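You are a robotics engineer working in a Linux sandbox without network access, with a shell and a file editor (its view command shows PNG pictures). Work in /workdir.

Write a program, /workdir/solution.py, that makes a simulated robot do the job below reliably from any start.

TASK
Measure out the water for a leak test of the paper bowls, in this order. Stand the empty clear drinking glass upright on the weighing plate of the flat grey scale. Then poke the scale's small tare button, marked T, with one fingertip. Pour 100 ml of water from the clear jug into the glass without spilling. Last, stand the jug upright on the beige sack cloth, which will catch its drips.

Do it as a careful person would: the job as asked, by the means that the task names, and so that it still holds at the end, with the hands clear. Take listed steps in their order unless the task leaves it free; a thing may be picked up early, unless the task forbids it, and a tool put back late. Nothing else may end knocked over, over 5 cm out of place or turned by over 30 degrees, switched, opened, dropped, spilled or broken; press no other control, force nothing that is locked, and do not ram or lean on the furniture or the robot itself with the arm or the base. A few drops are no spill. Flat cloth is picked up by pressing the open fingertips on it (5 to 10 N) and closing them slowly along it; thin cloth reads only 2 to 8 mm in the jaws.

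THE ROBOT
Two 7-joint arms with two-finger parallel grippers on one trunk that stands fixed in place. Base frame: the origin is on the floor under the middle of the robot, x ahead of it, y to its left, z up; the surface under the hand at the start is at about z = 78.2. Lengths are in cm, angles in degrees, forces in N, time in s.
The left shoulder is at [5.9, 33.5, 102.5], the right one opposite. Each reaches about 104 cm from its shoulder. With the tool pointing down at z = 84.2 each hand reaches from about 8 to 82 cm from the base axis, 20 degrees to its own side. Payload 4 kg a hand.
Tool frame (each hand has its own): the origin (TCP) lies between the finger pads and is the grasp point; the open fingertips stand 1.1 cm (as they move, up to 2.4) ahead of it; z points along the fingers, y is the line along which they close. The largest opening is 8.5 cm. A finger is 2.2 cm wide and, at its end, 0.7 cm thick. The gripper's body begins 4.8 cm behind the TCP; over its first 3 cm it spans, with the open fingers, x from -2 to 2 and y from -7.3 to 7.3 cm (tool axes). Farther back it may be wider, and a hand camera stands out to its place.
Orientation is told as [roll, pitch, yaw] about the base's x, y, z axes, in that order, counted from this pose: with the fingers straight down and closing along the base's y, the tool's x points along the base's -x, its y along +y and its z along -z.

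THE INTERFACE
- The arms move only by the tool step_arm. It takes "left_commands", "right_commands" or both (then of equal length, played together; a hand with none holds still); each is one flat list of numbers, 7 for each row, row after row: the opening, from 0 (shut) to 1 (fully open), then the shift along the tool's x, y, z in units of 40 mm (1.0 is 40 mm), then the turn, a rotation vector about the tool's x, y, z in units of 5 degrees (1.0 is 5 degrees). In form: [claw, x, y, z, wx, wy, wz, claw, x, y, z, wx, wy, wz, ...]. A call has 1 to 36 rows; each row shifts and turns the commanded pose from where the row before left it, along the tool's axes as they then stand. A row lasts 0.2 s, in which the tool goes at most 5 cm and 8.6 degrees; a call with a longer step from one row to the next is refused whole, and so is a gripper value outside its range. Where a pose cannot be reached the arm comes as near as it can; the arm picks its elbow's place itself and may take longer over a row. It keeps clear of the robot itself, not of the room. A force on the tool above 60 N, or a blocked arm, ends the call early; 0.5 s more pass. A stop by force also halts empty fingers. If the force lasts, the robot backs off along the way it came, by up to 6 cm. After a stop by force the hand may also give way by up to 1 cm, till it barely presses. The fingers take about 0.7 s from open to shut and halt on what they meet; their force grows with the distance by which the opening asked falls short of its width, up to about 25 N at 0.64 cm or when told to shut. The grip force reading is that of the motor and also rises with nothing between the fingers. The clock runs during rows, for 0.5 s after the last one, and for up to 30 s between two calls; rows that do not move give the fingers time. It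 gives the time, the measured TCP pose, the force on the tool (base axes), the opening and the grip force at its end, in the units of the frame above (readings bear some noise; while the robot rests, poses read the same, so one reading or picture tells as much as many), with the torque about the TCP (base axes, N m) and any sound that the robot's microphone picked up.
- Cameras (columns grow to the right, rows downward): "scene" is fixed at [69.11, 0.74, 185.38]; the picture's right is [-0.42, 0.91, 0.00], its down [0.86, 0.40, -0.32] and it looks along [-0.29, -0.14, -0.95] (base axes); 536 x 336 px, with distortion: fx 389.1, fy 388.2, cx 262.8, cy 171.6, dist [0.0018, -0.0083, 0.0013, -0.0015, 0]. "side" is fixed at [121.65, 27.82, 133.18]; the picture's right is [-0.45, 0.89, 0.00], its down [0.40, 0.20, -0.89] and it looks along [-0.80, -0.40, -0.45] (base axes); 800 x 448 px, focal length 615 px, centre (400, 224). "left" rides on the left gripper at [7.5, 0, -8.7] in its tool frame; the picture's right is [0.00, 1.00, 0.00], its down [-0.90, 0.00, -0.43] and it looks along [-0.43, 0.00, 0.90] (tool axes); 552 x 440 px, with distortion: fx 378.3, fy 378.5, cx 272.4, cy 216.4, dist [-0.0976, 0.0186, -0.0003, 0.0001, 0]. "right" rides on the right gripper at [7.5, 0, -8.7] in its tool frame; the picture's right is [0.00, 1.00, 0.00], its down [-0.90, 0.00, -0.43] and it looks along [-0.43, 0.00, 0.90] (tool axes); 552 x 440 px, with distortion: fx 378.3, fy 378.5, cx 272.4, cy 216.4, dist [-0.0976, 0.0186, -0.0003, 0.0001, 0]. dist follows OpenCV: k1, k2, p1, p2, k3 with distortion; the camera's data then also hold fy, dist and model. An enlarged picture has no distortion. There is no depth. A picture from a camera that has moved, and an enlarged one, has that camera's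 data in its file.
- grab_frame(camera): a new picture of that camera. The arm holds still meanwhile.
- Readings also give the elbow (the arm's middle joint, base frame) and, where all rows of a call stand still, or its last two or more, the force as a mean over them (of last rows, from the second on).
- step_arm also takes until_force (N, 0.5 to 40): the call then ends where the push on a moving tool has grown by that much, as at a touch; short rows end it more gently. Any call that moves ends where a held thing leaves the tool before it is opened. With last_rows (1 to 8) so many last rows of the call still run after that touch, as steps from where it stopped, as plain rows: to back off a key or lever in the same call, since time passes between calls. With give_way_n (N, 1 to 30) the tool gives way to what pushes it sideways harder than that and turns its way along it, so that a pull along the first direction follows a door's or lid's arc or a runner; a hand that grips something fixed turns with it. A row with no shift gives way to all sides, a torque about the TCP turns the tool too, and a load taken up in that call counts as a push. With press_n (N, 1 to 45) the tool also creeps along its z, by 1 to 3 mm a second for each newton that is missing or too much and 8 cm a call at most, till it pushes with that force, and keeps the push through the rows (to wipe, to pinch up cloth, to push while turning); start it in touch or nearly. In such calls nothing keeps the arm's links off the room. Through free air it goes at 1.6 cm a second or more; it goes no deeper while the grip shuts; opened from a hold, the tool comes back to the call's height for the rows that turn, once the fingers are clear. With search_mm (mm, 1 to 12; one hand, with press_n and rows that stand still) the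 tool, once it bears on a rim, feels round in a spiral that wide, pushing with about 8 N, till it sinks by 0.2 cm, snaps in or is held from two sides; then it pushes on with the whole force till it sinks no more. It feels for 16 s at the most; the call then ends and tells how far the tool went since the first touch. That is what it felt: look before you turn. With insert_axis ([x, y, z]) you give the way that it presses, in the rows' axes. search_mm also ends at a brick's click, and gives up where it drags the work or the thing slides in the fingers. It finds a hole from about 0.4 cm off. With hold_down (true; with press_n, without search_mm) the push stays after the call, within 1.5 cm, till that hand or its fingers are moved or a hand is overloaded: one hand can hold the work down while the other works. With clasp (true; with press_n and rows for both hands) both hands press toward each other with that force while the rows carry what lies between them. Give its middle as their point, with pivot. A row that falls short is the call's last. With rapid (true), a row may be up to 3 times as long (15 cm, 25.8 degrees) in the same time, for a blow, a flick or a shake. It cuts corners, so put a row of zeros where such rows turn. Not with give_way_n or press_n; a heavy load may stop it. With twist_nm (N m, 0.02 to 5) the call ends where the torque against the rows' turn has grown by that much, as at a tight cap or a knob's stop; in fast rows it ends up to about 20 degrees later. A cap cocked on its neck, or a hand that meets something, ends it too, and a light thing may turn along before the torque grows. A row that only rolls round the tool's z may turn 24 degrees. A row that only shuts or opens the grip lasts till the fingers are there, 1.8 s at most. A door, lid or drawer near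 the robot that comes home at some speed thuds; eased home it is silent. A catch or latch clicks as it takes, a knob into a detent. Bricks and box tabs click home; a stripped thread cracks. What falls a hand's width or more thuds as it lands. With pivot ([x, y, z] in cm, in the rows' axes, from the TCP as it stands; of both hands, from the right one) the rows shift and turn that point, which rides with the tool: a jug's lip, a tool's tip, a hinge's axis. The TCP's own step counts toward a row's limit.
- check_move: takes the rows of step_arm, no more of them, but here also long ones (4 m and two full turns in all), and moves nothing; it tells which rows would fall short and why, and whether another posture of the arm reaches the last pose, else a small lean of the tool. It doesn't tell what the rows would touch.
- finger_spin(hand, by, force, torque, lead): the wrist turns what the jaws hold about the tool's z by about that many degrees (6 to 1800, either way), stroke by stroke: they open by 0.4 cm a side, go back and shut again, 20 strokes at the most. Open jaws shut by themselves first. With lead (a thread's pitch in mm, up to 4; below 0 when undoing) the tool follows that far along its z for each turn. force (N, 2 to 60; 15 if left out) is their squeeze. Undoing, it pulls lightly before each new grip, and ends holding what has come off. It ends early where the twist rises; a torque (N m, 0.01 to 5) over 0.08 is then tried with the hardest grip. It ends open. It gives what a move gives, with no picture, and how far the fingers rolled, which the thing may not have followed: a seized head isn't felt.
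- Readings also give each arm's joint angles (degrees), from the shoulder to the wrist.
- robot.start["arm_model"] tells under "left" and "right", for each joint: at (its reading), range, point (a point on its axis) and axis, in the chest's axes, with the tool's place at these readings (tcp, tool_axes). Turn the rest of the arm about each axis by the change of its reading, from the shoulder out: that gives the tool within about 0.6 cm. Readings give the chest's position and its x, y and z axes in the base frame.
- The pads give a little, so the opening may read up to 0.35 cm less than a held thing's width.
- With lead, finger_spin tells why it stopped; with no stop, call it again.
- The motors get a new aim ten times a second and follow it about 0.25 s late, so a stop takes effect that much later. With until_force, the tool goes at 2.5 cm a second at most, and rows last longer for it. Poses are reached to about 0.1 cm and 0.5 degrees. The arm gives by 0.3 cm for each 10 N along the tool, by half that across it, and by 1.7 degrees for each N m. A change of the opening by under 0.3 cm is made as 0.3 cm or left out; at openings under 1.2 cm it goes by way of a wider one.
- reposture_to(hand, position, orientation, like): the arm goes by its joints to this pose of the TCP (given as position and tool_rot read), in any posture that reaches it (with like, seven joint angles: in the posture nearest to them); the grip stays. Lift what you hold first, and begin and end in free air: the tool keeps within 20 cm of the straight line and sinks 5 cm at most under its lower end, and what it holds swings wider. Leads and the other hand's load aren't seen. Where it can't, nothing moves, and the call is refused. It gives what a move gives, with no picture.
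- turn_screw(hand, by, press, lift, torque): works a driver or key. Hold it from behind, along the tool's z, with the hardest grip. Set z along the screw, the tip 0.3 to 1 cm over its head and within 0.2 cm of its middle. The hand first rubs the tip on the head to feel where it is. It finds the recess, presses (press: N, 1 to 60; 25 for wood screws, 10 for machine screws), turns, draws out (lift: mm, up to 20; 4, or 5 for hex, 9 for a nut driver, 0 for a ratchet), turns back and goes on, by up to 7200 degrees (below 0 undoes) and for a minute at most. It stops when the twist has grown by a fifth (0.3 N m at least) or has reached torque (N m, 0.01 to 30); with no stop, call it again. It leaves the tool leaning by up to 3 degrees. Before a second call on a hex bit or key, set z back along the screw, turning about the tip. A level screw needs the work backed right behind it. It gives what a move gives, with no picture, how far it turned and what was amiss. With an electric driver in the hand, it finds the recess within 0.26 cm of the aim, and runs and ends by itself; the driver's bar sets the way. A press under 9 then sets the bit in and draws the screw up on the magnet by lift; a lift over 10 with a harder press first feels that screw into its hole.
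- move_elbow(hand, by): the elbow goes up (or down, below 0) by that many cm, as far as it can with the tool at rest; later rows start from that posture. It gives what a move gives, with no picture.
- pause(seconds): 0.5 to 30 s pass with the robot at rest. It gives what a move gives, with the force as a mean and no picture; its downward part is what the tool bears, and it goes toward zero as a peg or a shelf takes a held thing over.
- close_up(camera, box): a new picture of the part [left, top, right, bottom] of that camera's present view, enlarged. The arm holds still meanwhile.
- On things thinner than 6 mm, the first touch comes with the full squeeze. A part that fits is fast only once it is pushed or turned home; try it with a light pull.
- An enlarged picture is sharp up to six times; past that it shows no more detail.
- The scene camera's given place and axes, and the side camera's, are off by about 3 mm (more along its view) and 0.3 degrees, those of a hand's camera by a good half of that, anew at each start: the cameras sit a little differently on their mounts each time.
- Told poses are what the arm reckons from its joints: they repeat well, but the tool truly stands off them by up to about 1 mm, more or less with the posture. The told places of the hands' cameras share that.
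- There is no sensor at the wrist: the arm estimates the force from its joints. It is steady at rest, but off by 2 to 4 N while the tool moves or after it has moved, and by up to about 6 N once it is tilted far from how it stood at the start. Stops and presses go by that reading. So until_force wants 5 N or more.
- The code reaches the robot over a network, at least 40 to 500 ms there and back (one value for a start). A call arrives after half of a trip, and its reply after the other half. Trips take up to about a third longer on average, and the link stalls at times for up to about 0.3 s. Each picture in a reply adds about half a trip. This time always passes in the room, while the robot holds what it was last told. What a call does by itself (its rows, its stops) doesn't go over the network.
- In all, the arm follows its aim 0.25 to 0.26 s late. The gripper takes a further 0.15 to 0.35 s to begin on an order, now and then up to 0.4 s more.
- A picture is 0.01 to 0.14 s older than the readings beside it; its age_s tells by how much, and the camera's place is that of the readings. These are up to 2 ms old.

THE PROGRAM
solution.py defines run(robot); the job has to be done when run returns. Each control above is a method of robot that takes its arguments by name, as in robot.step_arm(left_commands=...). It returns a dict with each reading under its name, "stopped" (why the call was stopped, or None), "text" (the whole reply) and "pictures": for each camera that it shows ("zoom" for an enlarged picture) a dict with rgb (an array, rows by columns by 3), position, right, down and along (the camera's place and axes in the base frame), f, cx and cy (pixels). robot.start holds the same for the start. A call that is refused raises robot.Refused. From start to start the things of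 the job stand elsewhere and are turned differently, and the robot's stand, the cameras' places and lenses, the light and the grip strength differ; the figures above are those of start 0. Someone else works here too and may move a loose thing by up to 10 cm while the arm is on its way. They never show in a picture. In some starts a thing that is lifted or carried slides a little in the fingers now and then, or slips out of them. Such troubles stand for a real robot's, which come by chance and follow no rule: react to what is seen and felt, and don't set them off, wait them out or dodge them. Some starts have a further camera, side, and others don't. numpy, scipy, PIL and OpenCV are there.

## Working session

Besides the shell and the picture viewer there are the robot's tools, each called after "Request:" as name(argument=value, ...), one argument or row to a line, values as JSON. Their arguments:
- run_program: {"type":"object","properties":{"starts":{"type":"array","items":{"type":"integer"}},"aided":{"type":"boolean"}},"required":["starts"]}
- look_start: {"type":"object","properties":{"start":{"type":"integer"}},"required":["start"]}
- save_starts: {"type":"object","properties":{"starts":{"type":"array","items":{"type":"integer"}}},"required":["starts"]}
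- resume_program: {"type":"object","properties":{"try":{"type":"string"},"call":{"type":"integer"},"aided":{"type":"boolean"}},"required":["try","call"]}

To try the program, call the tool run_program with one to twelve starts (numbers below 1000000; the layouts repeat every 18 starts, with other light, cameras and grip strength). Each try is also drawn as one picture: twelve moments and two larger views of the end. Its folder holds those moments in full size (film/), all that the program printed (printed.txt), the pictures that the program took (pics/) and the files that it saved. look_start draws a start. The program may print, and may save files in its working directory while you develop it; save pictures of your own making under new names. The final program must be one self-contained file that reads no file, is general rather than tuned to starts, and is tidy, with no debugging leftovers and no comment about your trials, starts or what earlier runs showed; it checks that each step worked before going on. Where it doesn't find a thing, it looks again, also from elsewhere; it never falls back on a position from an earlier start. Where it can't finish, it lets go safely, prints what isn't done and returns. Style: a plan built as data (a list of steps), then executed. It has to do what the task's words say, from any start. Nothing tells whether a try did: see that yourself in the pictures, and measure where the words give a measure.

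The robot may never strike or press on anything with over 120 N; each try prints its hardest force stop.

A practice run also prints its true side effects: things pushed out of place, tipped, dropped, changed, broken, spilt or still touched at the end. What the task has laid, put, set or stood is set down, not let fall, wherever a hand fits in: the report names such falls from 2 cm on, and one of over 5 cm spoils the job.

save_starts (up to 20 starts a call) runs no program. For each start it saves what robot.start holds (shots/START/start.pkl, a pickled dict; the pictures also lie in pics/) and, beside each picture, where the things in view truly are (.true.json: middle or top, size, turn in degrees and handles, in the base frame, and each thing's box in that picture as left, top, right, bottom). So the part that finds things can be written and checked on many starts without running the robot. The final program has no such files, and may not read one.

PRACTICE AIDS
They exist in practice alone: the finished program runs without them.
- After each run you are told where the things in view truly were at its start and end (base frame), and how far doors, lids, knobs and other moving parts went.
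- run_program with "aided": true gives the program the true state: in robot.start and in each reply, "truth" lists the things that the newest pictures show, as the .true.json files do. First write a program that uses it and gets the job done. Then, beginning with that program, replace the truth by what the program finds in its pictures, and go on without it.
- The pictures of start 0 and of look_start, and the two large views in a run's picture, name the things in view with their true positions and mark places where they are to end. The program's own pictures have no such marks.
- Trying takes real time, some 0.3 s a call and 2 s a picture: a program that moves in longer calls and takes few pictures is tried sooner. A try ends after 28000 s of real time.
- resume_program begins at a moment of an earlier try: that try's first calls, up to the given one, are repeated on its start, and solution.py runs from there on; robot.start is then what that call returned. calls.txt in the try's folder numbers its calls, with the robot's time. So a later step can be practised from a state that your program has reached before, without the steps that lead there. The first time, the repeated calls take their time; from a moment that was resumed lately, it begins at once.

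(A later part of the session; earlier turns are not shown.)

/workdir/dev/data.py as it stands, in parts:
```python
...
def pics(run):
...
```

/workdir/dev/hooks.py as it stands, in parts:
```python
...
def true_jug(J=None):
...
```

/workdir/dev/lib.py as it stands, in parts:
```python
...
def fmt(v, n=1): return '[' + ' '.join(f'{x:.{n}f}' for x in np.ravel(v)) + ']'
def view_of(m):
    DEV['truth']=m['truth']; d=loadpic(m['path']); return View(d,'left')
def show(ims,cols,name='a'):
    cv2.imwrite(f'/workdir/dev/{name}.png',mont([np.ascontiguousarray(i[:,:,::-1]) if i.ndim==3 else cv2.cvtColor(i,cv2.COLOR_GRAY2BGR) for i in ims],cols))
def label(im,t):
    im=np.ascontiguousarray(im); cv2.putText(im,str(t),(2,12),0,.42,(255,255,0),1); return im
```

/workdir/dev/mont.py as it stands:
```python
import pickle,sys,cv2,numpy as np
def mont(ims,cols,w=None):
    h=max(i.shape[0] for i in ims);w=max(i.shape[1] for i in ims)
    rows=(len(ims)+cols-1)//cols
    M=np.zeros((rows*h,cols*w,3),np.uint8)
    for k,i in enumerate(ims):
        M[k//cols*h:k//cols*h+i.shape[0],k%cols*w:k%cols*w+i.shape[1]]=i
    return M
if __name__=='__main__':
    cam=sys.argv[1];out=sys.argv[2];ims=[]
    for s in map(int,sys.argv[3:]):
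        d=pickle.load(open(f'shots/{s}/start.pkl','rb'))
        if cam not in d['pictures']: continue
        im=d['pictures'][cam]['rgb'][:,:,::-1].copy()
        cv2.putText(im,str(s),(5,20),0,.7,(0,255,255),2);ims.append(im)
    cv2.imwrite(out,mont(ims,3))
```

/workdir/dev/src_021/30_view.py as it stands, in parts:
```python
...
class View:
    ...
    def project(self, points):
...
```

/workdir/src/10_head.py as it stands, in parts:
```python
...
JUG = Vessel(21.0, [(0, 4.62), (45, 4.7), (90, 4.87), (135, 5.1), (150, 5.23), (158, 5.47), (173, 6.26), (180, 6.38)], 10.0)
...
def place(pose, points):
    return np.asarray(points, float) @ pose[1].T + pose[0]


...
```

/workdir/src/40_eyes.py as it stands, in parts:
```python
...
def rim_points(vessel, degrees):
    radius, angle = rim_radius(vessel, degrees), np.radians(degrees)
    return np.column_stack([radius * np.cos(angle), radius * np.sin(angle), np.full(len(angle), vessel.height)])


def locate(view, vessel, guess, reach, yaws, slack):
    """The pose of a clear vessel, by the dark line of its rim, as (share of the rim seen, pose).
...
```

```bash
cd /workdir && cat src/30_view.py src/40_eyes.py; cat dev/hooks.py dev/spy.py dev/t.py dev/final.sh dev/build.sh dev/lib.py dev/sub.py
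```

```text
# ---------------------------------------------------------------- pictures

class View:
    """A picture with its camera's geometry."""

    def __init__(self, picture, camera):
        self.camera = camera
        self.rgb = np.ascontiguousarray(picture["rgb"])
        self.size = np.array(self.rgb.shape[1::-1])
        self.eye = np.array(picture["position"], float)
        self.axes = np.array([picture["right"], picture["down"], picture["along"]], float)
        self.focal = np.array([picture["f"], picture.get("fy", picture["f"])], float)
        self.centre = np.array([picture["cx"], picture["cy"]], float)
        self.distortion = np.array(picture.get("dist", np.zeros(5)), float)

    def project(self, points):
        local = (np.asarray(points, float) - self.eye) @ self.axes.T
        depth = np.maximum(local[..., 2], 1e-3)
        x, y = np.clip(local[..., 0] / depth, -3, 3), np.clip(local[..., 1] / depth, -3, 3)
        k1, k2, p1, p2, k3 = self.distortion
        r2 = np.minimum(x * x + y * y, 2.0)
        radial = 1 + r2 * (k1 + r2 * (k2 + r2 * k3))
        bent = np.stack([x * radial + 2 * p1 * x * y + p2 * (r2 + 2 * x * x),
                         y * radial + p1 * (r2 + 2 * y * y) + 2 * p2 * x * y], axis=-1)
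        return bent * self.focal + self.centre

    def shows(self, points, margin=2):
        """Which of the points lie in the picture."""
        pixels = self.project(points)
        ahead = (np.asarray(points, float) - self.eye) @ self.axes[2] > 1
        return ahead & (pixels >= margin).all(axis=-1) & (pixels < self.size - margin).all(axis=-1)

    def sample(self, image, points):
        """The values of an image of this view at a two-dimensional array of points."""
        pixels = self.project(points).astype(np.float32)
        return cv2.remap(image, pixels, None, cv2.INTER_LINEAR, borderMode=cv2.BORDER_REPLICATE)


def grid(pose, xs, ys):
    """Points in the plane of a pose: x changes from row to row, y from column to column."""
    x, y = np.meshgrid(xs, ys, indexing="ij")
    return place(pose, np.stack([x, y, np.zeros_like(x)], axis=-1))



def logarithm(rgb):
    return np.log(rgb.astype(np.float32) + 8)


def darker_than_around(image, width):
    """How much darker each pixel is than its surroundings, for details narrower than width pixels."""
    size = int(width) | 1
    return cv2.morphologyEx(image, cv2.MORPH_BLACKHAT, cv2.getStructuringElement(cv2.MORPH_ELLIPSE, (size, size)))


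def table_frame(centre, height):
    return at_height(centre, height), np.eye(3)


def ticks(reach, pitch):
    count = round(reach / pitch)
    return np.arange(-count, count + 1) * pitch


def sweep(view, feature, frame, reach, pitch, pattern, size, yaws):
    """Where in the plane of a frame a pattern fits best, as (score, pose).

    feature makes numbers for each point out of the plane's picture. pattern(x, y) gives the weights
    for these numbers, up to size from its origin, which is sought within reach of the frame's.
    """
    wide, near = ticks(reach + size, pitch), ticks(size, pitch)
    points = grid(frame, wide, wide)
    image = feature(view.sample(view.rgb, points)).astype(np.float32)
    image[~view.shows(points)] = 0
    best = -np.inf, None
    for yaw in yaws:
        local = grid((np.zeros(3), turn(UP, -yaw)), near, near)
        weights = pattern(local[..., 0], local[..., 1]).astype(np.float32)
        scores = cv2.matchTemplate(image, weights / weights[weights > 0].sum(), cv2.TM_CCORR)
        row, column = np.unravel_index(scores.argmax(), scores.shape)
        if scores[row, column] > best[0]:
            best = scores[row, column], (points[row + len(near) // 2, column + len(near) // 2], frame[1] @ turn(UP, yaw))
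    return best


# ---------------------------------------------------------------- the scale and the cloth

def redness(rgb):
    """From 0 for grey and beige things to 1 for the red table."""
    smooth = cv2.GaussianBlur(rgb.astype(np.float32), (0, 0), 1.0) + 4
    return np.clip((smooth[..., 0] / smooth[..., 1] - 1.24) / 0.15, 0, 1)


def paleness(rgb):
    """From 0 for the table and for dark things to 1 for what is lighter than the table and not red."""
    red, green = redness(rgb), cv2.GaussianBlur(rgb[..., 1].astype(np.float32), (0, 0), 1.0)
    if (red > 0.9).sum() < 50:
        return np.zeros_like(red)
    return (1 - red) * np.clip((green / np.median(green[red > 0.9]) - 1.1) / 0.3, 0, 1)


def greenness(rgb):
    """From 0 for the scale's grey to 1 for its green display."""
    tint = logarithm(rgb) @ np.float32([-0.5, 1.0, -0.5])
    return np.clip((tint - np.median(tint)) / 0.07, 0, 1)


def scale_pattern(x, y):
    outside = np.hypot(np.maximum(abs(x) - SCALE_HALF[0] + 3, 0), np.maximum(abs(y) - SCALE_HALF[1] + 3, 0)) - 3
    return np.clip(-outside / 0.4, -1, 1) * (abs(outside + 0.2) < 1.8)


def button_pattern(x, y):
    radius = np.hypot(x, y)
    return ((0.45 < radius) & (radius < 0.9)) - 0.6 * ((0.95 < radius) & (radius < 1.4))


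def display_pattern(x, y):
    outside = np.maximum(abs(x) - DISPLAY_HALF[0], abs(y) - DISPLAY_HALF[1])
    return np.clip(-outside / 0.1, -1, 1) * (outside < 0.4)


def fit_to_button(view, scale):
    """A guess of the scale's pose, shifted to where its dark tare button is seen, as (contrast, pose)."""
    contrast, button = sweep(view, lambda rgb: darker_than_around(logarithm(rgb[..., 1]), 40),
                             (place(scale, BUTTON_AT), scale[1]), 1.2, 0.06, button_pattern, 1.5, [0])
    return contrast, (button[0] - scale[1] @ BUTTON_AT, scale[1])


def find_scale(view, near, reach):
    """The scale's pose, by its outline and its tare button; None if it is not to be seen."""
    _, rough = sweep(view, paleness, table_frame(near, SCALE_TOP), reach, 0.4, scale_pattern, 15, range(0, 180, 5))
    score, outline = sweep(view, paleness, rough, 1.5, 0.15, scale_pattern, 15, np.arange(-4, 4.1, 0.5))
    contrast, scale = max((fit_to_button(view, (outline[0], outline[1] @ turn(UP, yaw))) for yaw in (0, 180)),
                          key=lambda item: item[0])
    NOTE.update(score=score, contrast=contrast)
    return scale if score > 0.45 and contrast > BUTTON_CONTRAST else None


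def read_display(view, scale):
    """The grams that the scale shows; None if they cannot be read."""
    pitch = 1 / 30
    _, display = sweep(view, greenness, (place(scale, DISPLAY_AT), scale[1]), 1.6, 0.08, display_pattern, 3.5, [180])
    grey = view.sample(view.rgb, grid(display, *(ticks(half + 0.3, pitch) for half in DISPLAY_HALF)))[..., 1]
    ink = (cv2.GaussianBlur(grey, (0, 0), 0.8) < 0.55 * np.median(grey)).astype(np.uint8)
    _, _, boxes, _ = cv2.connectedComponentsWithStats(ink)
    text = ""
    for left, top, width, height, _ in sorted(boxes[1:].tolist()):
        if min(left, top) == 0 or left + width == ink.shape[1] or top + height == ink.shape[0] or width * pitch < 0.3:
            continue
        if height * pitch < 0.5:
            text += "-"
            continue
        for part in np.array_split(ink[top:top + height, left:left + width], max(1, round(width / height / 0.75)), axis=1):
            sample = cv2.resize(part.astype(np.float32), (7, 10), interpolation=cv2.INTER_AREA)
            error, sign = min((np.abs(sample - glyph).mean(), sign) for sign, glyph in GLYPHS.items())
            NOTE['err'] = max(NOTE.get('err', 0), error)
            text += sign if error < 0.22 else "?"
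    return int(text[:-1]) if re.fullmatch(r"-?\d{1,4}g", text) else None


def find_cloth(view, near):
    """Places well inside the cloth, beginning just short of its middle."""
    pitch = 0.5
    points = grid(table_frame(near, TABLE), ticks(40, pitch), ticks(40, pitch))
    pale = ((paleness(view.sample(view.rgb, points)) > 0.5) & view.shows(points)).astype(np.uint8)
    pale = cv2.morphologyEx(pale, cv2.MORPH_CLOSE, np.ones((5, 5), np.uint8))
    depth = cv2.distanceTransform(np.pad(pale, 1), cv2.DIST_L2, 5)[1:-1:4, 1:-1:4] * pitch
    points = points[::4, ::4]
    NOTE.update(depth=depth.max())
    if depth.max() < 14:
        return None
    middle = points[depth > 0.75 * depth.max()].mean(axis=0)
    inside = points[(depth > 9.5) & (np.linalg.norm(points - middle, axis=-1) < depth.max())]
    return sorted(inside, key=lambda point: level_distance(point, middle - 7 * unit(at_height(middle, 0))))


def covered_by_cloth(view, spot):
    """Whether nothing of the red table shows around a spot."""
    points = grid(table_frame(spot, TABLE), ticks(7.5, 0.25), ticks(7.5, 0.25))
    around = np.linalg.norm(points - spot, axis=-1) < 7.5
    return view.shows(points).all() and redness(view.sample(view.rgb, points))[around].mean() < 0.1


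# ---------------------------------------------------------------- the glass and the jug

def dark_lines(rgb, width):
    grey = cv2.GaussianBlur(logarithm(cv2.cvtColor(rgb, cv2.COLOR_RGB2GRAY)), (0, 0), width / 9)
    return np.minimum(darker_than_around(grey, width), 0.4)


def lines_and_glints(rgb):
    green = cv2.GaussianBlur(logarithm(rgb[..., 1]), (0, 0), 0.7)
    glints = np.minimum(darker_than_around(green, 7) + darker_than_around(-green, 7), 0.4)
    return np.dstack([dark_lines(rgb, 7), glints])


def around_rim(vessel, pose):
    """The corners of a square around a vessel's rim and handle."""
    reach = max(vessel.handle, vessel.rim[-1][1]) + 2
    return place(pose, [[x, y, vessel.height] for x in (-reach, reach) for y in (-reach, reach)])


def rim_radius(vessel, degrees):
    return np.interp(np.abs(wrap(degrees)), *zip(*vessel.rim))


def rim_points(vessel, degrees):
    radius, angle = rim_radius(vessel, degrees), np.radians(degrees)
    return np.column_stack([radius * np.cos(angle), radius * np.sin(angle), np.full(len(angle), vessel.height)])


def locate(view, vessel, guess, reach, yaws, slack):
    """The pose of a clear vessel, by the dark line of its rim, as (share of the rim seen, pose).

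    It is sought within reach of the guess and at these yaws from it, and then fitted.
    slack tells how free it is to shift along its axes and to turn about them.
    """
    def pattern(x, y):
        off = ((np.hypot(x, y) - rim_radius(vessel, np.degrees(np.arctan2(y, x)))) / 0.3) ** 2
        handle = (6 < x) * (x < vessel.handle) * np.interp(abs(y), [1.0, 1.6, 2.6, 3.0], [0.6, -0.5, -0.5, 0])
        return np.dstack([(1 - off) * np.exp(-off / 2), handle])

    top = np.array([0.0, 0.0, vessel.height])
    _, rim = sweep(view, lines_and_glints, (place(guess, top), guess[1]), reach, 0.125, pattern, max(5, vessel.handle), yaws)
    rough = rim[0] - rim[1] @ top, rim[1]

    def pose_of(change):
        spin = cv2.Rodrigues(np.radians(change[3:]))[0]
        return compose(rough, (change[:3] + top - spin @ top, spin))

    angles = np.arange(0.0, 360.0, 3.0)
    outline = rim_points(vessel, angles)
    tangents = rim_points(vessel, angles + 1) - rim_points(vessel, angles - 1)
    per_cm = view.focal[0] / np.linalg.norm(rim[0] - view.eye)
    lines = dark_lines(view.rgb, max(5, 0.9 * per_cm))
    change = np.zeros(6)
    for span in (0.6, 0.4, 0.25, 0.15):
        pose = pose_of(change)
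        pixels = view.project(place(pose, outline))
        along = view.project(place(pose, outline + tangents)) - pixels
        normals = along[:, ::-1] * [1, -1] / np.linalg.norm(along, axis=1, keepdims=True)
        offsets = np.linspace(-span, span, 25) * per_cm
        probes = (pixels[:, None] + offsets[:, None] * normals[:, None]).astype(np.float32)
        profiles = cv2.remap(lines, probes, None, cv2.INTER_LINEAR)
        strength = profiles.max(axis=1)
        peaks = np.maximum(profiles - 0.8 * strength[:, None], 0) + 1e-9
        targets = pixels + normals * (peaks @ offsets / peaks.sum(axis=1))[:, None]

        def misfit(trial):
            gaps = ((view.project(place(pose_of(trial), outline)) - targets) * normals).sum(axis=1) / per_cm
            return np.r_[np.arctan(gaps / 0.12) * strength / 0.4, trial / slack]

        change = least_squares(misfit, change, x_scale=slack, max_nfev=20).x
    NOTE.update(strength=strength.mean())
    return (strength > 0.15).mean(), pose_of(change)


def find_glass(view, near, reach, scale):
    """The middle of the glass's foot, on the table or on the scale; None if it is not to be seen upright."""
    found = []
    for level in (TABLE, SCALE_TOP):
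        seen, (foot, _) = locate(view, GLASS, table_frame(near, level), reach, [0], np.array([5, 5, 0.1, 0.5, 0.5, 0.1]))
        NOTE[f'g{level}'] = seen
        if seen > (0.65 if reach > 10 else 0.5) and (scale_distance(scale, foot) == 0) == (level == SCALE_TOP):
            found.append((seen, at_height(foot, level)))
    return max(found, key=lambda item: item[0])[1] if found else None


def rim_drop(view, tool):
    """How far the held glass's rim seems to lie under its place in the fingers, by its arc next to the camera."""
    drops = np.arange(-1.5, 4.5, 0.05)
    arc = tool[0] - GLASS_GRIP + rim_points(GLASS, yaw_of(tool) + np.arange(-50.0, 51.0, 2.0))
    darkness = view.sample(dark_lines(view.rgb, 25), arc - drops[:, None, None] * UP).mean(axis=1)
    NOTE.update(darkness=darkness.max())
    return drops[darkness.argmax()] if darkness.max() > 0.18 else math.inf


def find_jug(view, near, reach):
    """The pose of the standing jug; None if it is not to be seen."""
    seen, jug = locate(view, JUG, table_frame(near, TABLE), reach, range(0, 360, 10), np.array([5, 5, 0.1, 0.3, 0.3, 30]))
    NOTE.update(seen=seen)
    return (at_height(jug[0], TABLE), jug_axes(bearing(jug[1][:, 0]))) if seen > 0.6 else None


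def follow_jug(view, guess):
    """The pose of the jug where it is nearly known; None if it is not there."""
    seen, jug = locate(view, JUG, guess, 3.0, range(-20, 21, 5), np.array([1.0, 1.0, 0.3, 0.5, 0.5, 10]))
    NOTE.update(seen=seen)
    return jug if seen > 0.48 else None

NOTE = {}


# ================= dev hooks
import json, time, traceback
LOG = open('log.txt', 'w')
def log(*a):
    print(*a, file=LOG); LOG.flush()
def fmt(v, n=1): return '[' + ' '.join(f'{x:.{n}f}' for x in np.ravel(v)) + ']'
DEV = {'truth': {}, 'pics': [], 'n': 0}
def _things(d):
    t = d.get('truth')
    return [] if t is None else (t['things'] if isinstance(t, dict) else t)
def _caller():
    names = [f.name for f in traceback.extract_stack()[:-2] if f.name not in ('call', '_call', '_call2', '_run_code', '_run_module_as_main', 'send', '<module>', 'run', 'picture', 'close_up', '<lambda>', 'follow')]
    return '>'.join(names[-3:])
_link_call = Link.call
def _call(self, name, **kw):
    if not DEV['truth']:
        for t in _things(self.robot.start): DEV['truth'][t['name']] = t
    try:
        d = _link_call(self, name, **kw)
    except Exception as e:
        log('   REFUSED', name, str(e)[:200]); raise
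    DEV['n'] += 1
    fresh = {t['name']: t for t in _things(d)}
    for n in ('tumbler', 'water jug', 'kitchen scale', 'sack cloth'):
        if n in fresh and n in DEV['truth']:
            m = np.linalg.norm(np.subtract(fresh[n]['centre'], DEV['truth'][n]['centre']))
            held = (n == 'tumbler' and 7 < self.readings['left_width'] < 8.3) or (n == 'water jug' and (5.6 < self.readings['right_width'] < 8.0 or 0.3 < self.readings['right_width'] < 1.0))
            if m > 0.5 and not held: log('   !! MOVED', n, DEV['truth'][n]['centre'], '->', fresh[n]['centre'], fresh[n].get('yaw'), fresh[n].get('tilt'))
    DEV['truth'].update(fresh)
    who = _caller()
    if name in ('grab_frame', 'close_up'):
        DEV['pics'].append({'n': DEV['n'], 'name': name, 'who': who, 'clock': self.readings['clock'], 'truth': {k: v for k, v in DEV['truth'].items() if 'paper' not in k}, 'fresh': list(fresh),
                            'left': [x.tolist() for x in Arm.pose.fget(_A(self, 'left'))], 'right': [x.tolist() for x in Arm.pose.fget(_A(self, 'right'))]})
        json.dump(DEV['pics'], open('pics.json', 'w'))
        log(DEV['n'], name, kw.get('camera'), who)
    elif name == 'check_move':
        log(DEV['n'], name, d['text'][:160].replace('\n', ' '))
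    else:
        h = kw.get('hand') or ('left' if 'left_commands' in kw else 'right')
        r = self.readings
        log(DEV['n'], name, who, h[0], 't%.1f' % r['clock'], fmt(r[h + '_position']), fmt(r[h + '_tool_rot'], 0), 'F', fmt(r[h + '_ft_force']), 'w', r[h + '_width'], 'g', r[h + '_finger_force'], 'q', fmt(r[h + '_joint angles'], 0), d.get('stopped') or '', 'SOUND ' + str(d['sound']) if d.get('sound') else '')
    return d
class _A:
    def __init__(s, link, hand): s.link, s.hand = link, hand
    reading = Arm.reading
Link.call = _call

def true_scale():
    T = DEV['truth']; pan = np.array(T['kitchen scale pan']['top']); R = turn(UP, T['kitchen scale pan']['yaw'] + 90)
    return pan - R @ PLATE_AT, R
def true_glass():
    t = DEV['truth']['tumbler']; return at_height(t['centre'], t['foot_top_z'][0])
def true_jug(J=None):
    J = J or DEV['truth']['water jug']
    c = np.array(J['centre']); v = np.array(J['handles'][0]) - c
    def f(w):
        R = Rotation.from_euler('xyz', w, degrees=True).as_matrix()
        ext = abs(R[2]) @ [17.5, 11.9, 21.0]
        return np.r_[(R @ [8.03, 0, 2.9] - v) / 0.04, wrap(w[2] - J['yaw']) / (0.3 if J['tilt'] < 55 else 30), (math.degrees(math.acos(min(1, R[2, 2]))) - J['tilt']) / 0.3, (ext - (J['foot_top_z'][1] - J['foot_top_z'][0])) / 0.05]
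    y0 = J['yaw']
    best = min((least_squares(f, [a, -J['tilt'] * sg, y0]) for a in (-5, 5) for sg in (1, -1)), key=lambda r: r.cost)
    R = Rotation.from_euler('xyz', best.x, degrees=True).as_matrix()
    return c - R @ [2.2, 0, 10.5], R
def show_jug(p): 
    return fmt(p[0]) + ' ypr ' + fmt(Rotation.from_matrix(p[1]).as_euler('ZYX', degrees=True))

_call0 = Link.call
def _call2(self, name, **kw):
    d = _call0(self, name, **kw)
    fresh = {t['name']: t for t in _things(d)}
    if 'tumbler' in fresh and 7 < self.readings['left_width'] < 8.3 and name == 'step_arm' and 'left_commands' in kw:
        t = fresh['tumbler']
        log('   INHAND glass', fmt(np.subtract(t['centre'], self.readings['left_position']) + [0, 0, 2.2], 2), 'tilt', t['tilt'], 'foot', t['foot_top_z'][0])
    if 'water jug' in fresh and 0.3 < self.readings['right_width'] < 1.0 and name == 'step_arm' and 'right_commands' in kw:
        t = fresh['water jug']
        log('   INHAND jug dz %.2f' % (t['centre'][2] - self.readings['right_position'][2] + 6.8), 'tilt', t['tilt'], 'foot', t['foot_top_z'][0])
    return d
Link.call = _call2

# ================= dev: log what the eyes find against the truth
def _note():
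    t = ' '.join(f'{k}={v:.2f}' for k, v in NOTE.items()); NOTE.clear(); return t
def _perr(p, q):
    if p is None: return 'NONE'
    d = compose(invert(q), p); return fmt(d[0], 2) + fmt(np.degrees(turn_vector(d[1])))
def _spy(name, report):
    f = globals()[name]
    def g(*a):
        r = f(*a)
        try: t = report(r, *a)
        except Exception as e: t = 'no truth ' + repr(e)[:40]
        log('   EYE', name, t, _note()); return r
    globals()[name] = g
_spy('find_scale', lambda r, *a: _perr(r, true_scale()))
_spy('find_glass', lambda r, *a: 'NONE' if r is None else fmt(r - true_glass(), 2))
_spy('find_jug', lambda r, *a: _perr(r, true_jug()) + ' true ' + show_jug(true_jug()))
_spy('follow_jug', lambda r, v, g: _perr(r, true_jug()) + ' lip ' + ('' if r is None else fmt(place(r, JUG_LIP) - place(true_jug(), JUG_LIP), 2)) + ' guess ' + _perr(g, true_jug()) + ' truehold ' + _perr(compose(invert(true_jug()), JOB[0].right.pose), FORK_HOLD) + ' true ' + show_jug(true_jug()))
_spy('find_cloth', lambda r, *a: 'NONE' if r is None else fmt(r[0]) + str(DEV['truth']['sack cloth']['centre']))
_spy('covered_by_cloth', lambda r, *a: str(r))
_spy('read_display', lambda r, *a: str(r))
JOB = []
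_init = Job.__init__
def _i(self, robot): _init(self, robot); JOB.append(self)
Job.__init__ = _i
_spy('rim_drop', lambda r, *a: '%.2f' % r)

_i2 = Job.__init__
def _i3(self, robot):
    _i2(self, robot); k = int(abs(robot.start['left_position'][0]) * 100) % 3; self.vantages.rotate(k); log('   VANTAGE', self.vantages[0])
Job.__init__ = _i3
#!/bin/bash
cd /workdir; cat src/*.py | grep -v "NOTE\|^ *log(" > solution.py; python3 -m py_compile solution.py
#!/bin/bash
# build.sh [extra dev files]: parts + extras -> solution.py
cd /workdir; cat src/*.py "$@" > solution.py; python3 -m py_compile solution.py
import sys, glob
sys.path.insert(0,'/workdir/dev')
from data import *
for _f in sorted(glob.glob('/workdir/src/*.py')): exec(compile(open(_f).read(),_f,'exec'))
_h=open('/workdir/dev/hooks.py').read()
DEV={'truth':{}}
exec(_h[_h.index('def true_scale'):]); 
def fmt(v, n=1): return '[' + ' '.join(f'{x:.{n}f}' for x in np.ravel(v)) + ']'
def view_of(m):
    DEV['truth']=m['truth']; d=loadpic(m['path']); return View(d,'left')
def show(ims,cols,name='a'):
    cv2.imwrite(f'/workdir/dev/{name}.png',mont([np.ascontiguousarray(i[:,:,::-1]) if i.ndim==3 else cv2.cvtColor(i,cv2.COLOR_GRAY2BGR) for i in ims],cols))
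def label(im,t):
    im=np.ascontiguousarray(im); cv2.putText(im,str(t),(2,12),0,.42,(255,255,0),1); return im
def sub(path, old, new):
    s=open(path).read(); assert s.count(old)==1, (path, old, s.count(old))
    open(path,'w').write(s.replace(old,new))
H,A,E,P,J=['/workdir/src/'+n for n in ('10_head.py','20_arm.py','40_eyes.py','50_plans.py','60_job.py')]
```

```bash
cd /workdir && cat runs/028_start203/log.txt | cut -c1-220 | head -120; cat runs/028_start203/printed.txt | head -40; ls runs/028_start203/pics | head -100
```

```text
   VANTAGE [-4 -5  1]
1 reposture_to aim>begin>swing r t9.3 [35.0 -28.0 127.9] [0 26 -180] F [0.0 0.8 -0.8] w 8.51 g 0.1 q [16 -17 -0 82 7 90 -15]  
2 reposture_to aim>begin>swing l t17.5 [36.8 7.2 114.9] [-0 25 135] F [-0.6 0.1 -1.0] w 8.51 g 0.1 q [32 -6 -5 98 -5 62 10]  
3 grab_frame left stand_glass>look_for_scale>search
   EYE find_scale [0.21 -0.46 0.00][0.0 0.0 -0.5] score=0.94 contrast=0.45
4 step_arm aim>begin>swing l t20.1 [31.9 29.0 120.8] [1 26 -180] F [-0.3 -0.6 -1.5] w 8.51 g 0.1 q [17 -24 0 100 7 80 -16]  
5 grab_frame left stand_glass>look_for_glass>search
   EYE find_glass [0.22 -0.17 0.00] strength=0.25 g78.2=0.93 g80.0=0.74
6 step_arm take_glass>begin>swing l t22.9 [45.0 24.3 108.1] [-0 -0 -180] F [-1.3 0.1 -0.4] w 8.51 g 0.1 q [16 12 4 86 -0 82 -12]  
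7 check_move every row is in reach
8 step_arm stand_glass>take_glass>grip l t24.1 [45.0 24.3 108.2] [-0 -0 -180] F [-1.1 0.3 -0.3] w 8.51 g 0.0 q [16 12 4 86 -0 82 -12]  
9 step_arm stand_glass>take_glass>go l t25.6 [45.1 24.1 95.2] [-0 -0 -180] F [-0.3 0.3 0.2] w 8.51 g 0.0 q [15 18 3 103 -1 59 -12]  
10 grab_frame left stand_glass>take_glass
   EYE find_glass [0.20 -0.28 0.00] strength=0.16 g78.2=1.00 g80.0=0.47
11 step_arm stand_glass>take_glass>go l t27.0 [48.0 24.0 90.5] [0 0 -180] F [-1.1 0.9 -0.1] w 8.51 g 0.0 q [14 25 3 102 -2 52 -10]  
12 grab_frame left stand_glass>take_glass
   EYE find_glass [0.27 -0.27 0.00] strength=0.15 g78.2=0.75 g80.0=0.38
13 step_arm stand_glass>take_glass>go l t31.4 [45.0 24.1 85.0] [-0 0 -180] F [0.1 1.1 0.0] w 8.51 g 0.2 q [15 28 3 112 -2 41 -11]  
14 step_arm stand_glass>take_glass>grip l t33.4 [45.0 24.1 85.0] [-0 0 -180] F [-0.6 1.2 0.3] w 7.92 g 38.7 q [15 28 3 112 -2 41 -11]  
   INHAND glass [-0.16 0.00 -0.03] tilt 0 foot 78.2
15 grab_frame left stand_glass>put_glass_on_plate
   EYE rim_drop 0.50 darkness=0.33
16 step_arm stand_glass>put_glass_on_plate>go l t36.7 [44.6 18.3 86.4] [-0 0 -180] F [-1.6 0.5 -3.5] w 7.88 g 38.9 q [23 27 2 108 -2 44 -19]  
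   INHAND glass [-0.20 -0.01 -0.02] tilt 0 foot 79.6
17 step_arm stand_glass>put_glass_on_plate>go l t38.0 [44.6 18.3 88.1] [-0 0 -180] F [-0.9 -0.6 -4.5] w 7.88 g 39.1 q [23 26 3 107 -1 47 -20]  
   INHAND glass [-0.18 0.07 -0.03] tilt 0 foot 81.3
18 grab_frame left stand_glass>put_glass_on_plate
   EYE rim_drop 0.45 darkness=0.33
19 step_arm stand_glass>put_glass_on_plate>go l t40.1 [44.3 14.8 88.2] [-0 0 -180] F [-0.2 1.1 -2.7] w 7.88 g 39.2 q [27 27 2 105 -1 48 -24]  
   INHAND glass [-0.17 0.04 0.04] tilt 0 foot 81.4
20 grab_frame left stand_glass>put_glass_on_plate
   EYE rim_drop 0.40 darkness=0.34
21 step_arm stand_glass>put_glass_on_plate>go l t44.0 [43.5 4.6 88.2] [0 -0 -180] F [-1.6 -0.9 -2.6] w 7.88 g 38.8 q [38 32 2 96 -1 52 -36]  
   INHAND glass [-0.15 -0.02 -0.02] tilt 0 foot 81.3
22 step_arm stand_glass>put_glass_on_plate l t46.7 [43.5 4.5 86.8] [-0 0 -180] F [-2.0 0.6 -1.4] w 7.88 g 38.5 q [38 33 2 96 -1 51 -36] stopped in row 10 (left hand): the force on the tool changed by as much as was asked
   INHAND glass [-0.13 0.07 -0.01] tilt 0 foot 80.0
23 step_arm stand_glass>put_glass_on_plate>grip l t48.2 [43.5 4.5 86.8] [-0 0 -180] F [-1.9 0.5 1.0] w 8.51 g 0.1 q [38 33 2 96 -1 51 -36]  
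24 step_arm stand_glass>put_glass_on_plate>go l t50.2 [43.5 4.6 95.9] [-0 0 -180] F [-0.8 0.0 -0.9] w 8.51 g 0.1 q [38 26 2 89 -1 65 -36]  
25 step_arm search>aim>rise l t51.9 [43.5 4.7 113.0] [-0 0 -180] F [-1.2 0.4 -0.4] w 8.51 g 0.2 q [38 22 2 64 -0 94 -37]  
26 reposture_to aim>begin>swing l t54.6 [35.5 4.5 109.0] [0 26 -180] F [-1.1 0.6 -1.5] w 8.51 g 0.1 q [58 3 -3 101 25 65 -69]  
27 grab_frame left stand_glass>look_for_scale>search
   EYE find_scale [0.39 -0.23 0.00][0.0 0.0 -0.5] score=0.86 contrast=0.49
28 step_arm search>aim>rise l t56.1 [35.5 4.5 113.0] [0 25 -180] F [-1.5 0.6 -1.2] w 8.51 g 0.1 q [57 2 -3 94 23 72 -66]  
29 step_arm aim>begin>swing l t57.4 [33.4 4.5 108.8] [0 26 180] F [-1.4 1.5 -0.6] w 8.51 g 0.1 q [59 2 -5 102 25 66 -72]  
30 grab_frame left stand_glass>look_for_glass>search
   EYE find_glass [0.16 -0.18 0.00] strength=0.38 g78.2=0.82 g80.0=1.00
31 reposture_to tare>begin>swing l t68.5 [32.2 3.4 112.3] [12 -0 15] F [0.3 -1.3 -0.3] w 8.51 g 0.2 q [57 19 7 70 3 102 116]  
32 check_move every row is in reach
33 step_arm tare>go l t70.5 [32.1 3.5 92.3] [12 0 14] F [0.0 0.6 1.3] w 8.51 g 0.1 q [57 27 8 97 2 67 115]  
34 grab_frame left tare
35 step_arm tare>go l t72.0 [31.6 3.6 83.1] [12 0 14] F [-0.6 -0.5 0.2] w 8.51 g 0.0 q [58 35 8 104 0 52 114]  
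36 step_arm tare l t74.8 [31.5 3.5 81.9] [12 -0 14] F [1.3 -2.0 6.3] w 8.57 g 1.2 q [58 36 8 105 0 50 114]  
37 step_arm tare>go l t76.3 [31.4 3.8 94.0] [12 -0 14] F [0.1 0.0 0.3] w 8.51 g 0.0 q [58 25 8 96 2 70 114]  
38 step_arm watch_scale>aim>rise l t78.2 [31.5 3.7 113.0] [12 -0 14] F [-0.8 -0.5 0.5] w 8.51 g 0.0 q [58 18 9 70 3 103 116]  
39 reposture_to aim>begin>swing l t83.8 [28.5 21.3 115.7] [42 30 -155] F [-1.3 0.2 -2.7] w 8.51 g 0.1 q [-34 -41 1 129 -48 76 27]  
40 grab_frame left tare>watch_scale
41 close_up left tare>weigh
   EYE read_display 0 err=0.08
42 step_arm aim>begin>swing l t85.5 [28.6 21.3 115.7] [43 31 -155] F [-1.5 1.1 -3.1] w 8.51 g 0.1 q [-34 -41 1 129 -48 76 27]  
43 grab_frame left turn_jug>watch_scale
44 step_arm aim>begin>swing r t86.8 [35.0 -28.0 127.9] [0 26 -180] F [0.2 1.2 -0.6] w 8.51 g 0.0 q [16 -17 -0 82 7 90 -15]  
45 grab_frame right turn_jug>look_for_jug>search
   EYE find_jug [0.22 -0.35 0.00][0.0 0.0 0.7] true [45.4 -39.9 78.2] ypr [87.1 -0.0 -0.0] strength=0.33 seen=0.97
46 close_up right look_for_jug>search>find_jug_closely
   EYE find_jug [0.16 -0.34 0.00][0.0 0.0 0.7] true [45.4 -39.9 78.2] ypr [87.1 -0.0 -0.0] strength=0.35 seen=0.99
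47 reposture_to turn_jug>begin>swing r t95.6 [41.1 -39.5 115.5] [0 0 -92] F [-0.6 0.6 1.3] w 8.51 g 0.0 q [-12 6 -2 80 0 94 98]  
48 check_move every row is in reach
49 step_arm turn_jug>grip r t97.4 [41.1 -39.5 115.5] [0 0 -92] F [-0.6 0.6 1.4] w 4.25 g 0.1 q [-12 6 -2 80 0 94 98]  
50 step_arm turn_jug>go r t98.4 [41.1 -39.6 111.5] [-0 0 -92] F [0.5 1.1 1.2] w 4.25 g 0.0 q [-12 6 -2 87 0 87 98]  
51 grab_frame right turn_jug
   EYE follow_jug [0.30 -0.14 -0.18][-0.1 -0.0 0.8] lip [0.20 0.28 -0.18] guess [0.16 -0.34 0.00][0.0 0.0 0.7] truehold [-6.03 -20.74 4.05][-89.8 5.8 5.8] true [45.4 -39.9 78.2] ypr [87.1 -0.0 -0.0] strength=0.36 seen=0.
52 step_arm turn_jug>go r t100.1 [41.1 -39.5 102.0] [-0 0 -92] F [0.8 0.1 0.8] w 4.25 g 0.0 q [-12 9 -2 102 0 69 98]  
53 grab_frame right turn_jug
   EYE follow_jug [0.15 -0.24 -0.14][-0.4 0.2 1.5] lip [0.29 0.22 -0.12] guess [0.16 -0.34 0.00][0.0 0.0 0.7] truehold [-5.93 -11.19 4.09][-89.8 5.7 5.7] true [45.4 -39.9 78.2] ypr [87.1 -0.0 -0.0] strength=0.33 seen=0.8
54 step_arm turn_jug>go r t103.8 [41.2 -39.5 95.5] [-0 0 -92] F [-0.1 0.9 1.1] w 4.25 g 0.1 q [-12 13 -2 110 1 57 98]  
55 step_arm turn_jug>grip r t105.6 [41.1 -39.7 95.5] [-1 -0 -92] F [0.0 -1.9 1.0] w 0.65 g 40.3 q [-12 14 -2 109 1 59 98]  
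   INHAND jug dz -0.04 tilt 0 foot 78.2
56 step_arm turn_jug>go r t108.4 [41.2 -39.5 97.3] [1 0 -92] F [0.2 1.1 -14.9] w 0.59 g 40.0 q [-13 11 -2 109 -0 59 99]  
   INHAND jug dz 0.20 tilt 3 foot 79.9
57 step_arm turn_jug>go r t116.3 [38.6 -21.7 97.2] [0 -0 -92] F [-0.2 -0.6 -15.4] w 0.59 g 39.0 q [8 10 -13 110 3 60 66]  
   INHAND jug dz 0.20 tilt 2 foot 79.8
58 step_arm turn_jug>go r t123.1 [45.0 -16.7 97.3] [0 1 155] F [0.7 1.3 -15.4] w 0.59 g 39.5 q [26 19 4 97 -1 63 -46]  
   INHAND jug dz 0.20 tilt 2 foot 79.9
59 step_arm turn_jug>leave_wall r t125.3 [45.0 -16.7 95.5] [0 0 155] F [0.4 0.7 -3.9] w 0.59 g 39.2 q [25 21 3 98 -1 61 -46]  
   INHAND jug dz 0.17 tilt 2 foot 78.2
60 step_arm turn_jug>leave_wall>grip r t127.7 [45.0 -16.7 95.5] [0 0 155] F [1.1 0.0 -0.1] w 3.4 g 0.0 q [25 21 3 98 -1 61 -46]  
61 step_arm turn_jug>leave_wall r t130.7 [44.9 -16.7 103.0] [0 0 155] F [-0.3 0.6 -1.0] w 3.4 g 0.1 q [25 17 3 90 -1 74 -47]  
62 step_arm turn_jug>leave_wall>rise r t131.9 [44.9 -16.6 113.1] [0 0 155] F [0.7 0.1 -0.9] w 3.4 g 0.0 q [25 15 4 74 -1 92 -47]  
63 step_arm turn_jug>leave_wall>grip r t133.8 [44.9 -16.7 113.1] [0 0 155] F [0.4 0.1 -0.3] w 8.48 g 0.1 q [25 15 4 74 -1 92 -47]  
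64 step_arm aim>begin>swing r t136.1 [34.0 -21.1 123.9] [0 26 -180] F [-0.8 1.0 -1.4] w 8.48 g 0.2 q [32 -16 -4 89 14 85 -35]  
65 grab_frame right turn_jug>look_for_jug>search
   EYE find_jug [0.30 0.31 0.00][0.1 -0.0 0.6] true [43.1 -21.4 78.2] ypr [-22.5 -0.0 -0.1] strength=0.34 seen=0.97
66 close_up right look_for_jug>search>find_jug_closely
   EYE find_jug [0.29 0.29 0.00][0.1 -0.0 0.5] true [43.1 -21.4 78.2] ypr [-22.5 -0.0 -0.1] strength=0.37 seen=0.99
67 reposture_to take_jug>begin>swing r t141.7 [47.4 -34.7 113.1] [-45 -0 166] F [-0.3 0.3 -0.9] w 8.48 g 0.1 q [-32 17 0 87 -42 93 23]  
68 check_move every row is in reach
69 step_arm take_jug>grip r t143.7 [47.4 -34.7 113.2] [-45 -0 166] F [-0.6 0.3 -0.8] w 1.24 g 0.0 q [-32 17 0 87 -42 93 23]  
70 reposture_to aim>begin>swing l t148.4 [30.4 -5.9 118.3] [18 56 151] F [-0.9 1.1 -0.5] w 8.51 g 0.0 q [49 -14 -14 119 25 20 -45]  
71 step_arm take_jug>go r t150.9 [48.4 -30.8 92.7] [-90 0 166] F [-2.4 1.4 -1.4] w 1.24 g 0.0 q [-44 61 -9 105 -63 90 74]  
72 grab_frame left take_jug>see_jug
73 close_up left take_jug>see_jug
   EYE follow_jug [0.28 -0.40 0.03][-0.3 -0.2 -0.9] lip [0.11 -0.23 0.00] guess [0.29 0.29 0.00][0.1 -0.0 0.5] truehold [0.83 -1.90 -7.96][-0.0 -0.4 -0.2] true [43.1 -21.4 78.2] ypr [-22.5 -0.0 -0.1] strength=0.29 seen=0
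74 step_arm take_jug>go r t156.0 [49.9 -22.4 91.3] [-90 0 166] F [-3.4 1.1 -1.8] w 1.24 g 0.1 q [-37 63 -13 110 -71 81 79]  
75 step_arm take_jug>grip r t161.9 [50.0 -22.5 91.1] [-90 0 166] F [-2.0 0.4 -12.2] w 7.07 g 0.1 q [-37 63 -13 110 -71 82 79]  
76 step_arm take_jug>go r t163.9 [50.1 -22.5 94.9] [-90 1 166] F [-1.2 1.2 -17.4] w 7.07 g 0.1 q [-38 58 -14 111 -71 82 77]  
77 grab_frame left take_jug>measure_hold>see_jug
78 close_up left take_jug>measure_hold>see_jug
   EYE follow_jug [-0.54 -0.52 0.64][-1.1 0.8 -4.2] lip [-0.12 0.39 0.72] guess [-0.35 0.39 0.24][-0.4 1.1 -2.9] truehold [-0.04 -0.10 0.15][-0.2 2.9 1.1] true [44.0 -21.6 81.9] ypr [-19.1 -2.2 0.7] strength=0.30 seen=0.
79 reposture_to aim>begin>swing l t168.2 [29.4 19.6 117.0] [33 5 -122] F [-1.8 1.8 -1.9] w 8.51 g 0.1 q [34 -30 -2 113 6 65 -94]  
80 grab_frame left pour>check_glass>watch_scale
81 close_up left pour>check_glass
   EYE find_glass [0.26 0.20 0.00] strength=0.30 g78.2=0.62 g80.0=0.85
82 close_up left pour>weigh
   EYE read_display 0 err=0.08
83 check_move every row is in reach
84 step_arm pour>carry_jug>go r t175.0 [68.8 2.0 94.0] [-91 -0 180] F [-1.1 -1.0 -15.6] w 7.07 g 0.0 q [-5 74 -20 62 -78 76 43]  
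85 step_arm pour>tip_jug>go r t178.3 [66.4 2.3 98.3] [-87 24 180] F [0.2 1.2 -15.9] w 7.07 g 0.0 q [-7 65 -22 72 -77 70 67]  
86 grab_frame left pour>measure_hold>see_jug
87 close_up left pour>measure_hold>see_jug
   EYE follow_jug NONE lip  guess [-0.26 0.43 0.18][-0.1 0.9 -2.8] truehold [0.01 -0.08 0.12][0.0 2.8 0.9] true [65.6 1.0 84.1] ypr [-6.0 -25.0 -0.9] strength=0.16 seen=0.43
Trouble (pour 100 ml into the glass): the jug is not where it should be
Trouble (turn the jug's handle to the hand): the right arm finds no way
Trouble (turn the jug's handle to the hand): the right arm finds no way
Trouble (turn the jug's handle to the hand): the right arm finds no way
Trouble (turn the jug's handle to the hand): the right arm finds no way
Trouble (turn the jug's handle to the hand): the right arm finds no way
Trouble (turn the jug's handle to the hand): the right arm finds no way
Trouble (turn the jug's handle to the hand): the right arm finds no way
Trouble (turn the jug's handle to the hand): the right arm finds no way
Not done: turn the jug's handle to the hand; take the jug by its handle; pour 100 ml into the glass; stand the jug on the cloth; clear the hands
000_left.json
000_left.png
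000_right.json
000_right.png
000_scene.json
000_scene.png
000_side.json
000_side.png
005_left.json
005_left.png
007_left.json
007_left.png
013_left.json
013_left.png
015_left.json
015_left.png
019_left.json
019_left.png
023_left.json
023_left.png
025_left.json
025_left.png
034_left.json
034_left.png
038_left.json
038_left.png
043_left.json
043_left.png
051_left.json
051_left.png
052_zoom.json
052_zoom.png
054_left.json
054_left.png
056_right.json
056_right.png
057_zoom.json
057_zoom.png
063_right.json
063_right.png
065_right.json
065_right.png
081_right.json
081_right.png
082_zoom.json
082_zoom.png
090_left.json
090_left.png
091_zoom.json
091_zoom.png
096_left.json
096_left.png
097_zoom.json
097_zoom.png
099_left.json
099_left.png
100_zoom.json
100_zoom.png
101_zoom.json
101_zoom.png
106_left.json
106_left.png
107_zoom.json
107_zoom.png
108_left.json
108_left.png
109_zoom.json
109_zoom.png
119_left.json
119_left.png
121_right.json
121_right.png
122_zoom.json
122_zoom.png
125_left.json
125_left.png
128_right.json
128_right.png
129_zoom.json
129_zoom.png
132_left.json
132_left.png
134_right.json
134_right.png
135_zoom.json
135_zoom.png
138_left.json
138_left.png
140_right.json
140_right.png
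141_zoom.json
141_zoom.png
145_left.json
145_left.png
147_right.json
147_right.png
148_zoom.json
148_zoom.png
151_left.json
151_left.png
```

```bash
cd /workdir && cat dev/data.py | head -60; cat > dev/x.py <<'E'
from lib import *
ms=[m for m in pics('runs/028_start203') if 'see_jug' in m['who'] and m['name']=='close_up']
ims=[]
for m in ms[:4]:
    v=view_of(m); tj=true_jug()
    im=v.rgb.copy()
    seen,p=locate(v,JUG,tj,3.0,range(-20,21,5),np.array([1.0,1.0,0.3,0.5,0.5,10]))
    for q in v.project(place(p,rim_points(JUG,np.arange(0.,360,10)))): cv2.circle(im,tuple(int(x) for x in q),2,(0,255,0),-1)
    ims.append(label(cv2.resize(im,(480,int(480*im.shape[0]/im.shape[1]))),f"{m['n']} {seen:.2f}"))
    print(m['n'],im.shape,seen,fmt(p[0]-tj[0]))
show(ims,2)
E
cd dev && python3 x.py
```

```text
import sys, json, glob, os
sys.path.insert(0,'/workdir/dev')
import numpy as np, cv2
from mont import mont
def loadpic(path):
    d=json.load(open(path.replace('.png','.json')))
    d['rgb']=cv2.imread(path)[:,:,::-1].copy(); d['path']=path
    return d
def pics(run):
    run=run if run.startswith('/') else '/workdir/runs/'+run
    meta=json.load(open(run+'/pics.json')); out=[]
    files=sorted((f for f in glob.glob(run+'/pics/*.png') if not os.path.basename(f).startswith('000_')),key=lambda f:int(os.path.basename(f).split('_')[0]))
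    if len(files)!=len(meta): print('count differs',run,len(files),len(meta))
    for m,f in zip(meta,files):
        m['path']=f; m['run']=os.path.basename(run); out.append(m)
    return outTraceback (most recent call last):
  File "/workdir/dev/x.py", line 2, in <module>
    ms=[m for m in pics('runs/028_start203') if 'see_jug' in m['who'] and m['name']=='close_up']
                   ~~~~^^^^^^^^^^^^^^^^^^^^^
  File "/workdir/dev/data.py", line 11, in pics
    meta=json.load(open(run+'/pics.json')); out=[]
                   ~~~~^^^^^^^^^^^^^^^^^^
FileNotFoundError: [Errno 2] No such file or directory: '/workdir/runs/runs/028_start203/pics.json'
```

```bash
cd /workdir/dev && sed -i "s#'runs/028_start203'#'028_start203'#" x.py && python3 x.py
```

```text
73 (443, 552, 3) 0.7916666666666666 [0.1 -0.5 0.0]
78 (443, 552, 3) 0.85 [-0.2 -0.5 0.4]
87 (443, 552, 3) 0.43333333333333335 [1.6 -0.5 0.9]
89 (443, 552, 3) 0.4083333333333333 [1.6 -0.5 0.9]
```

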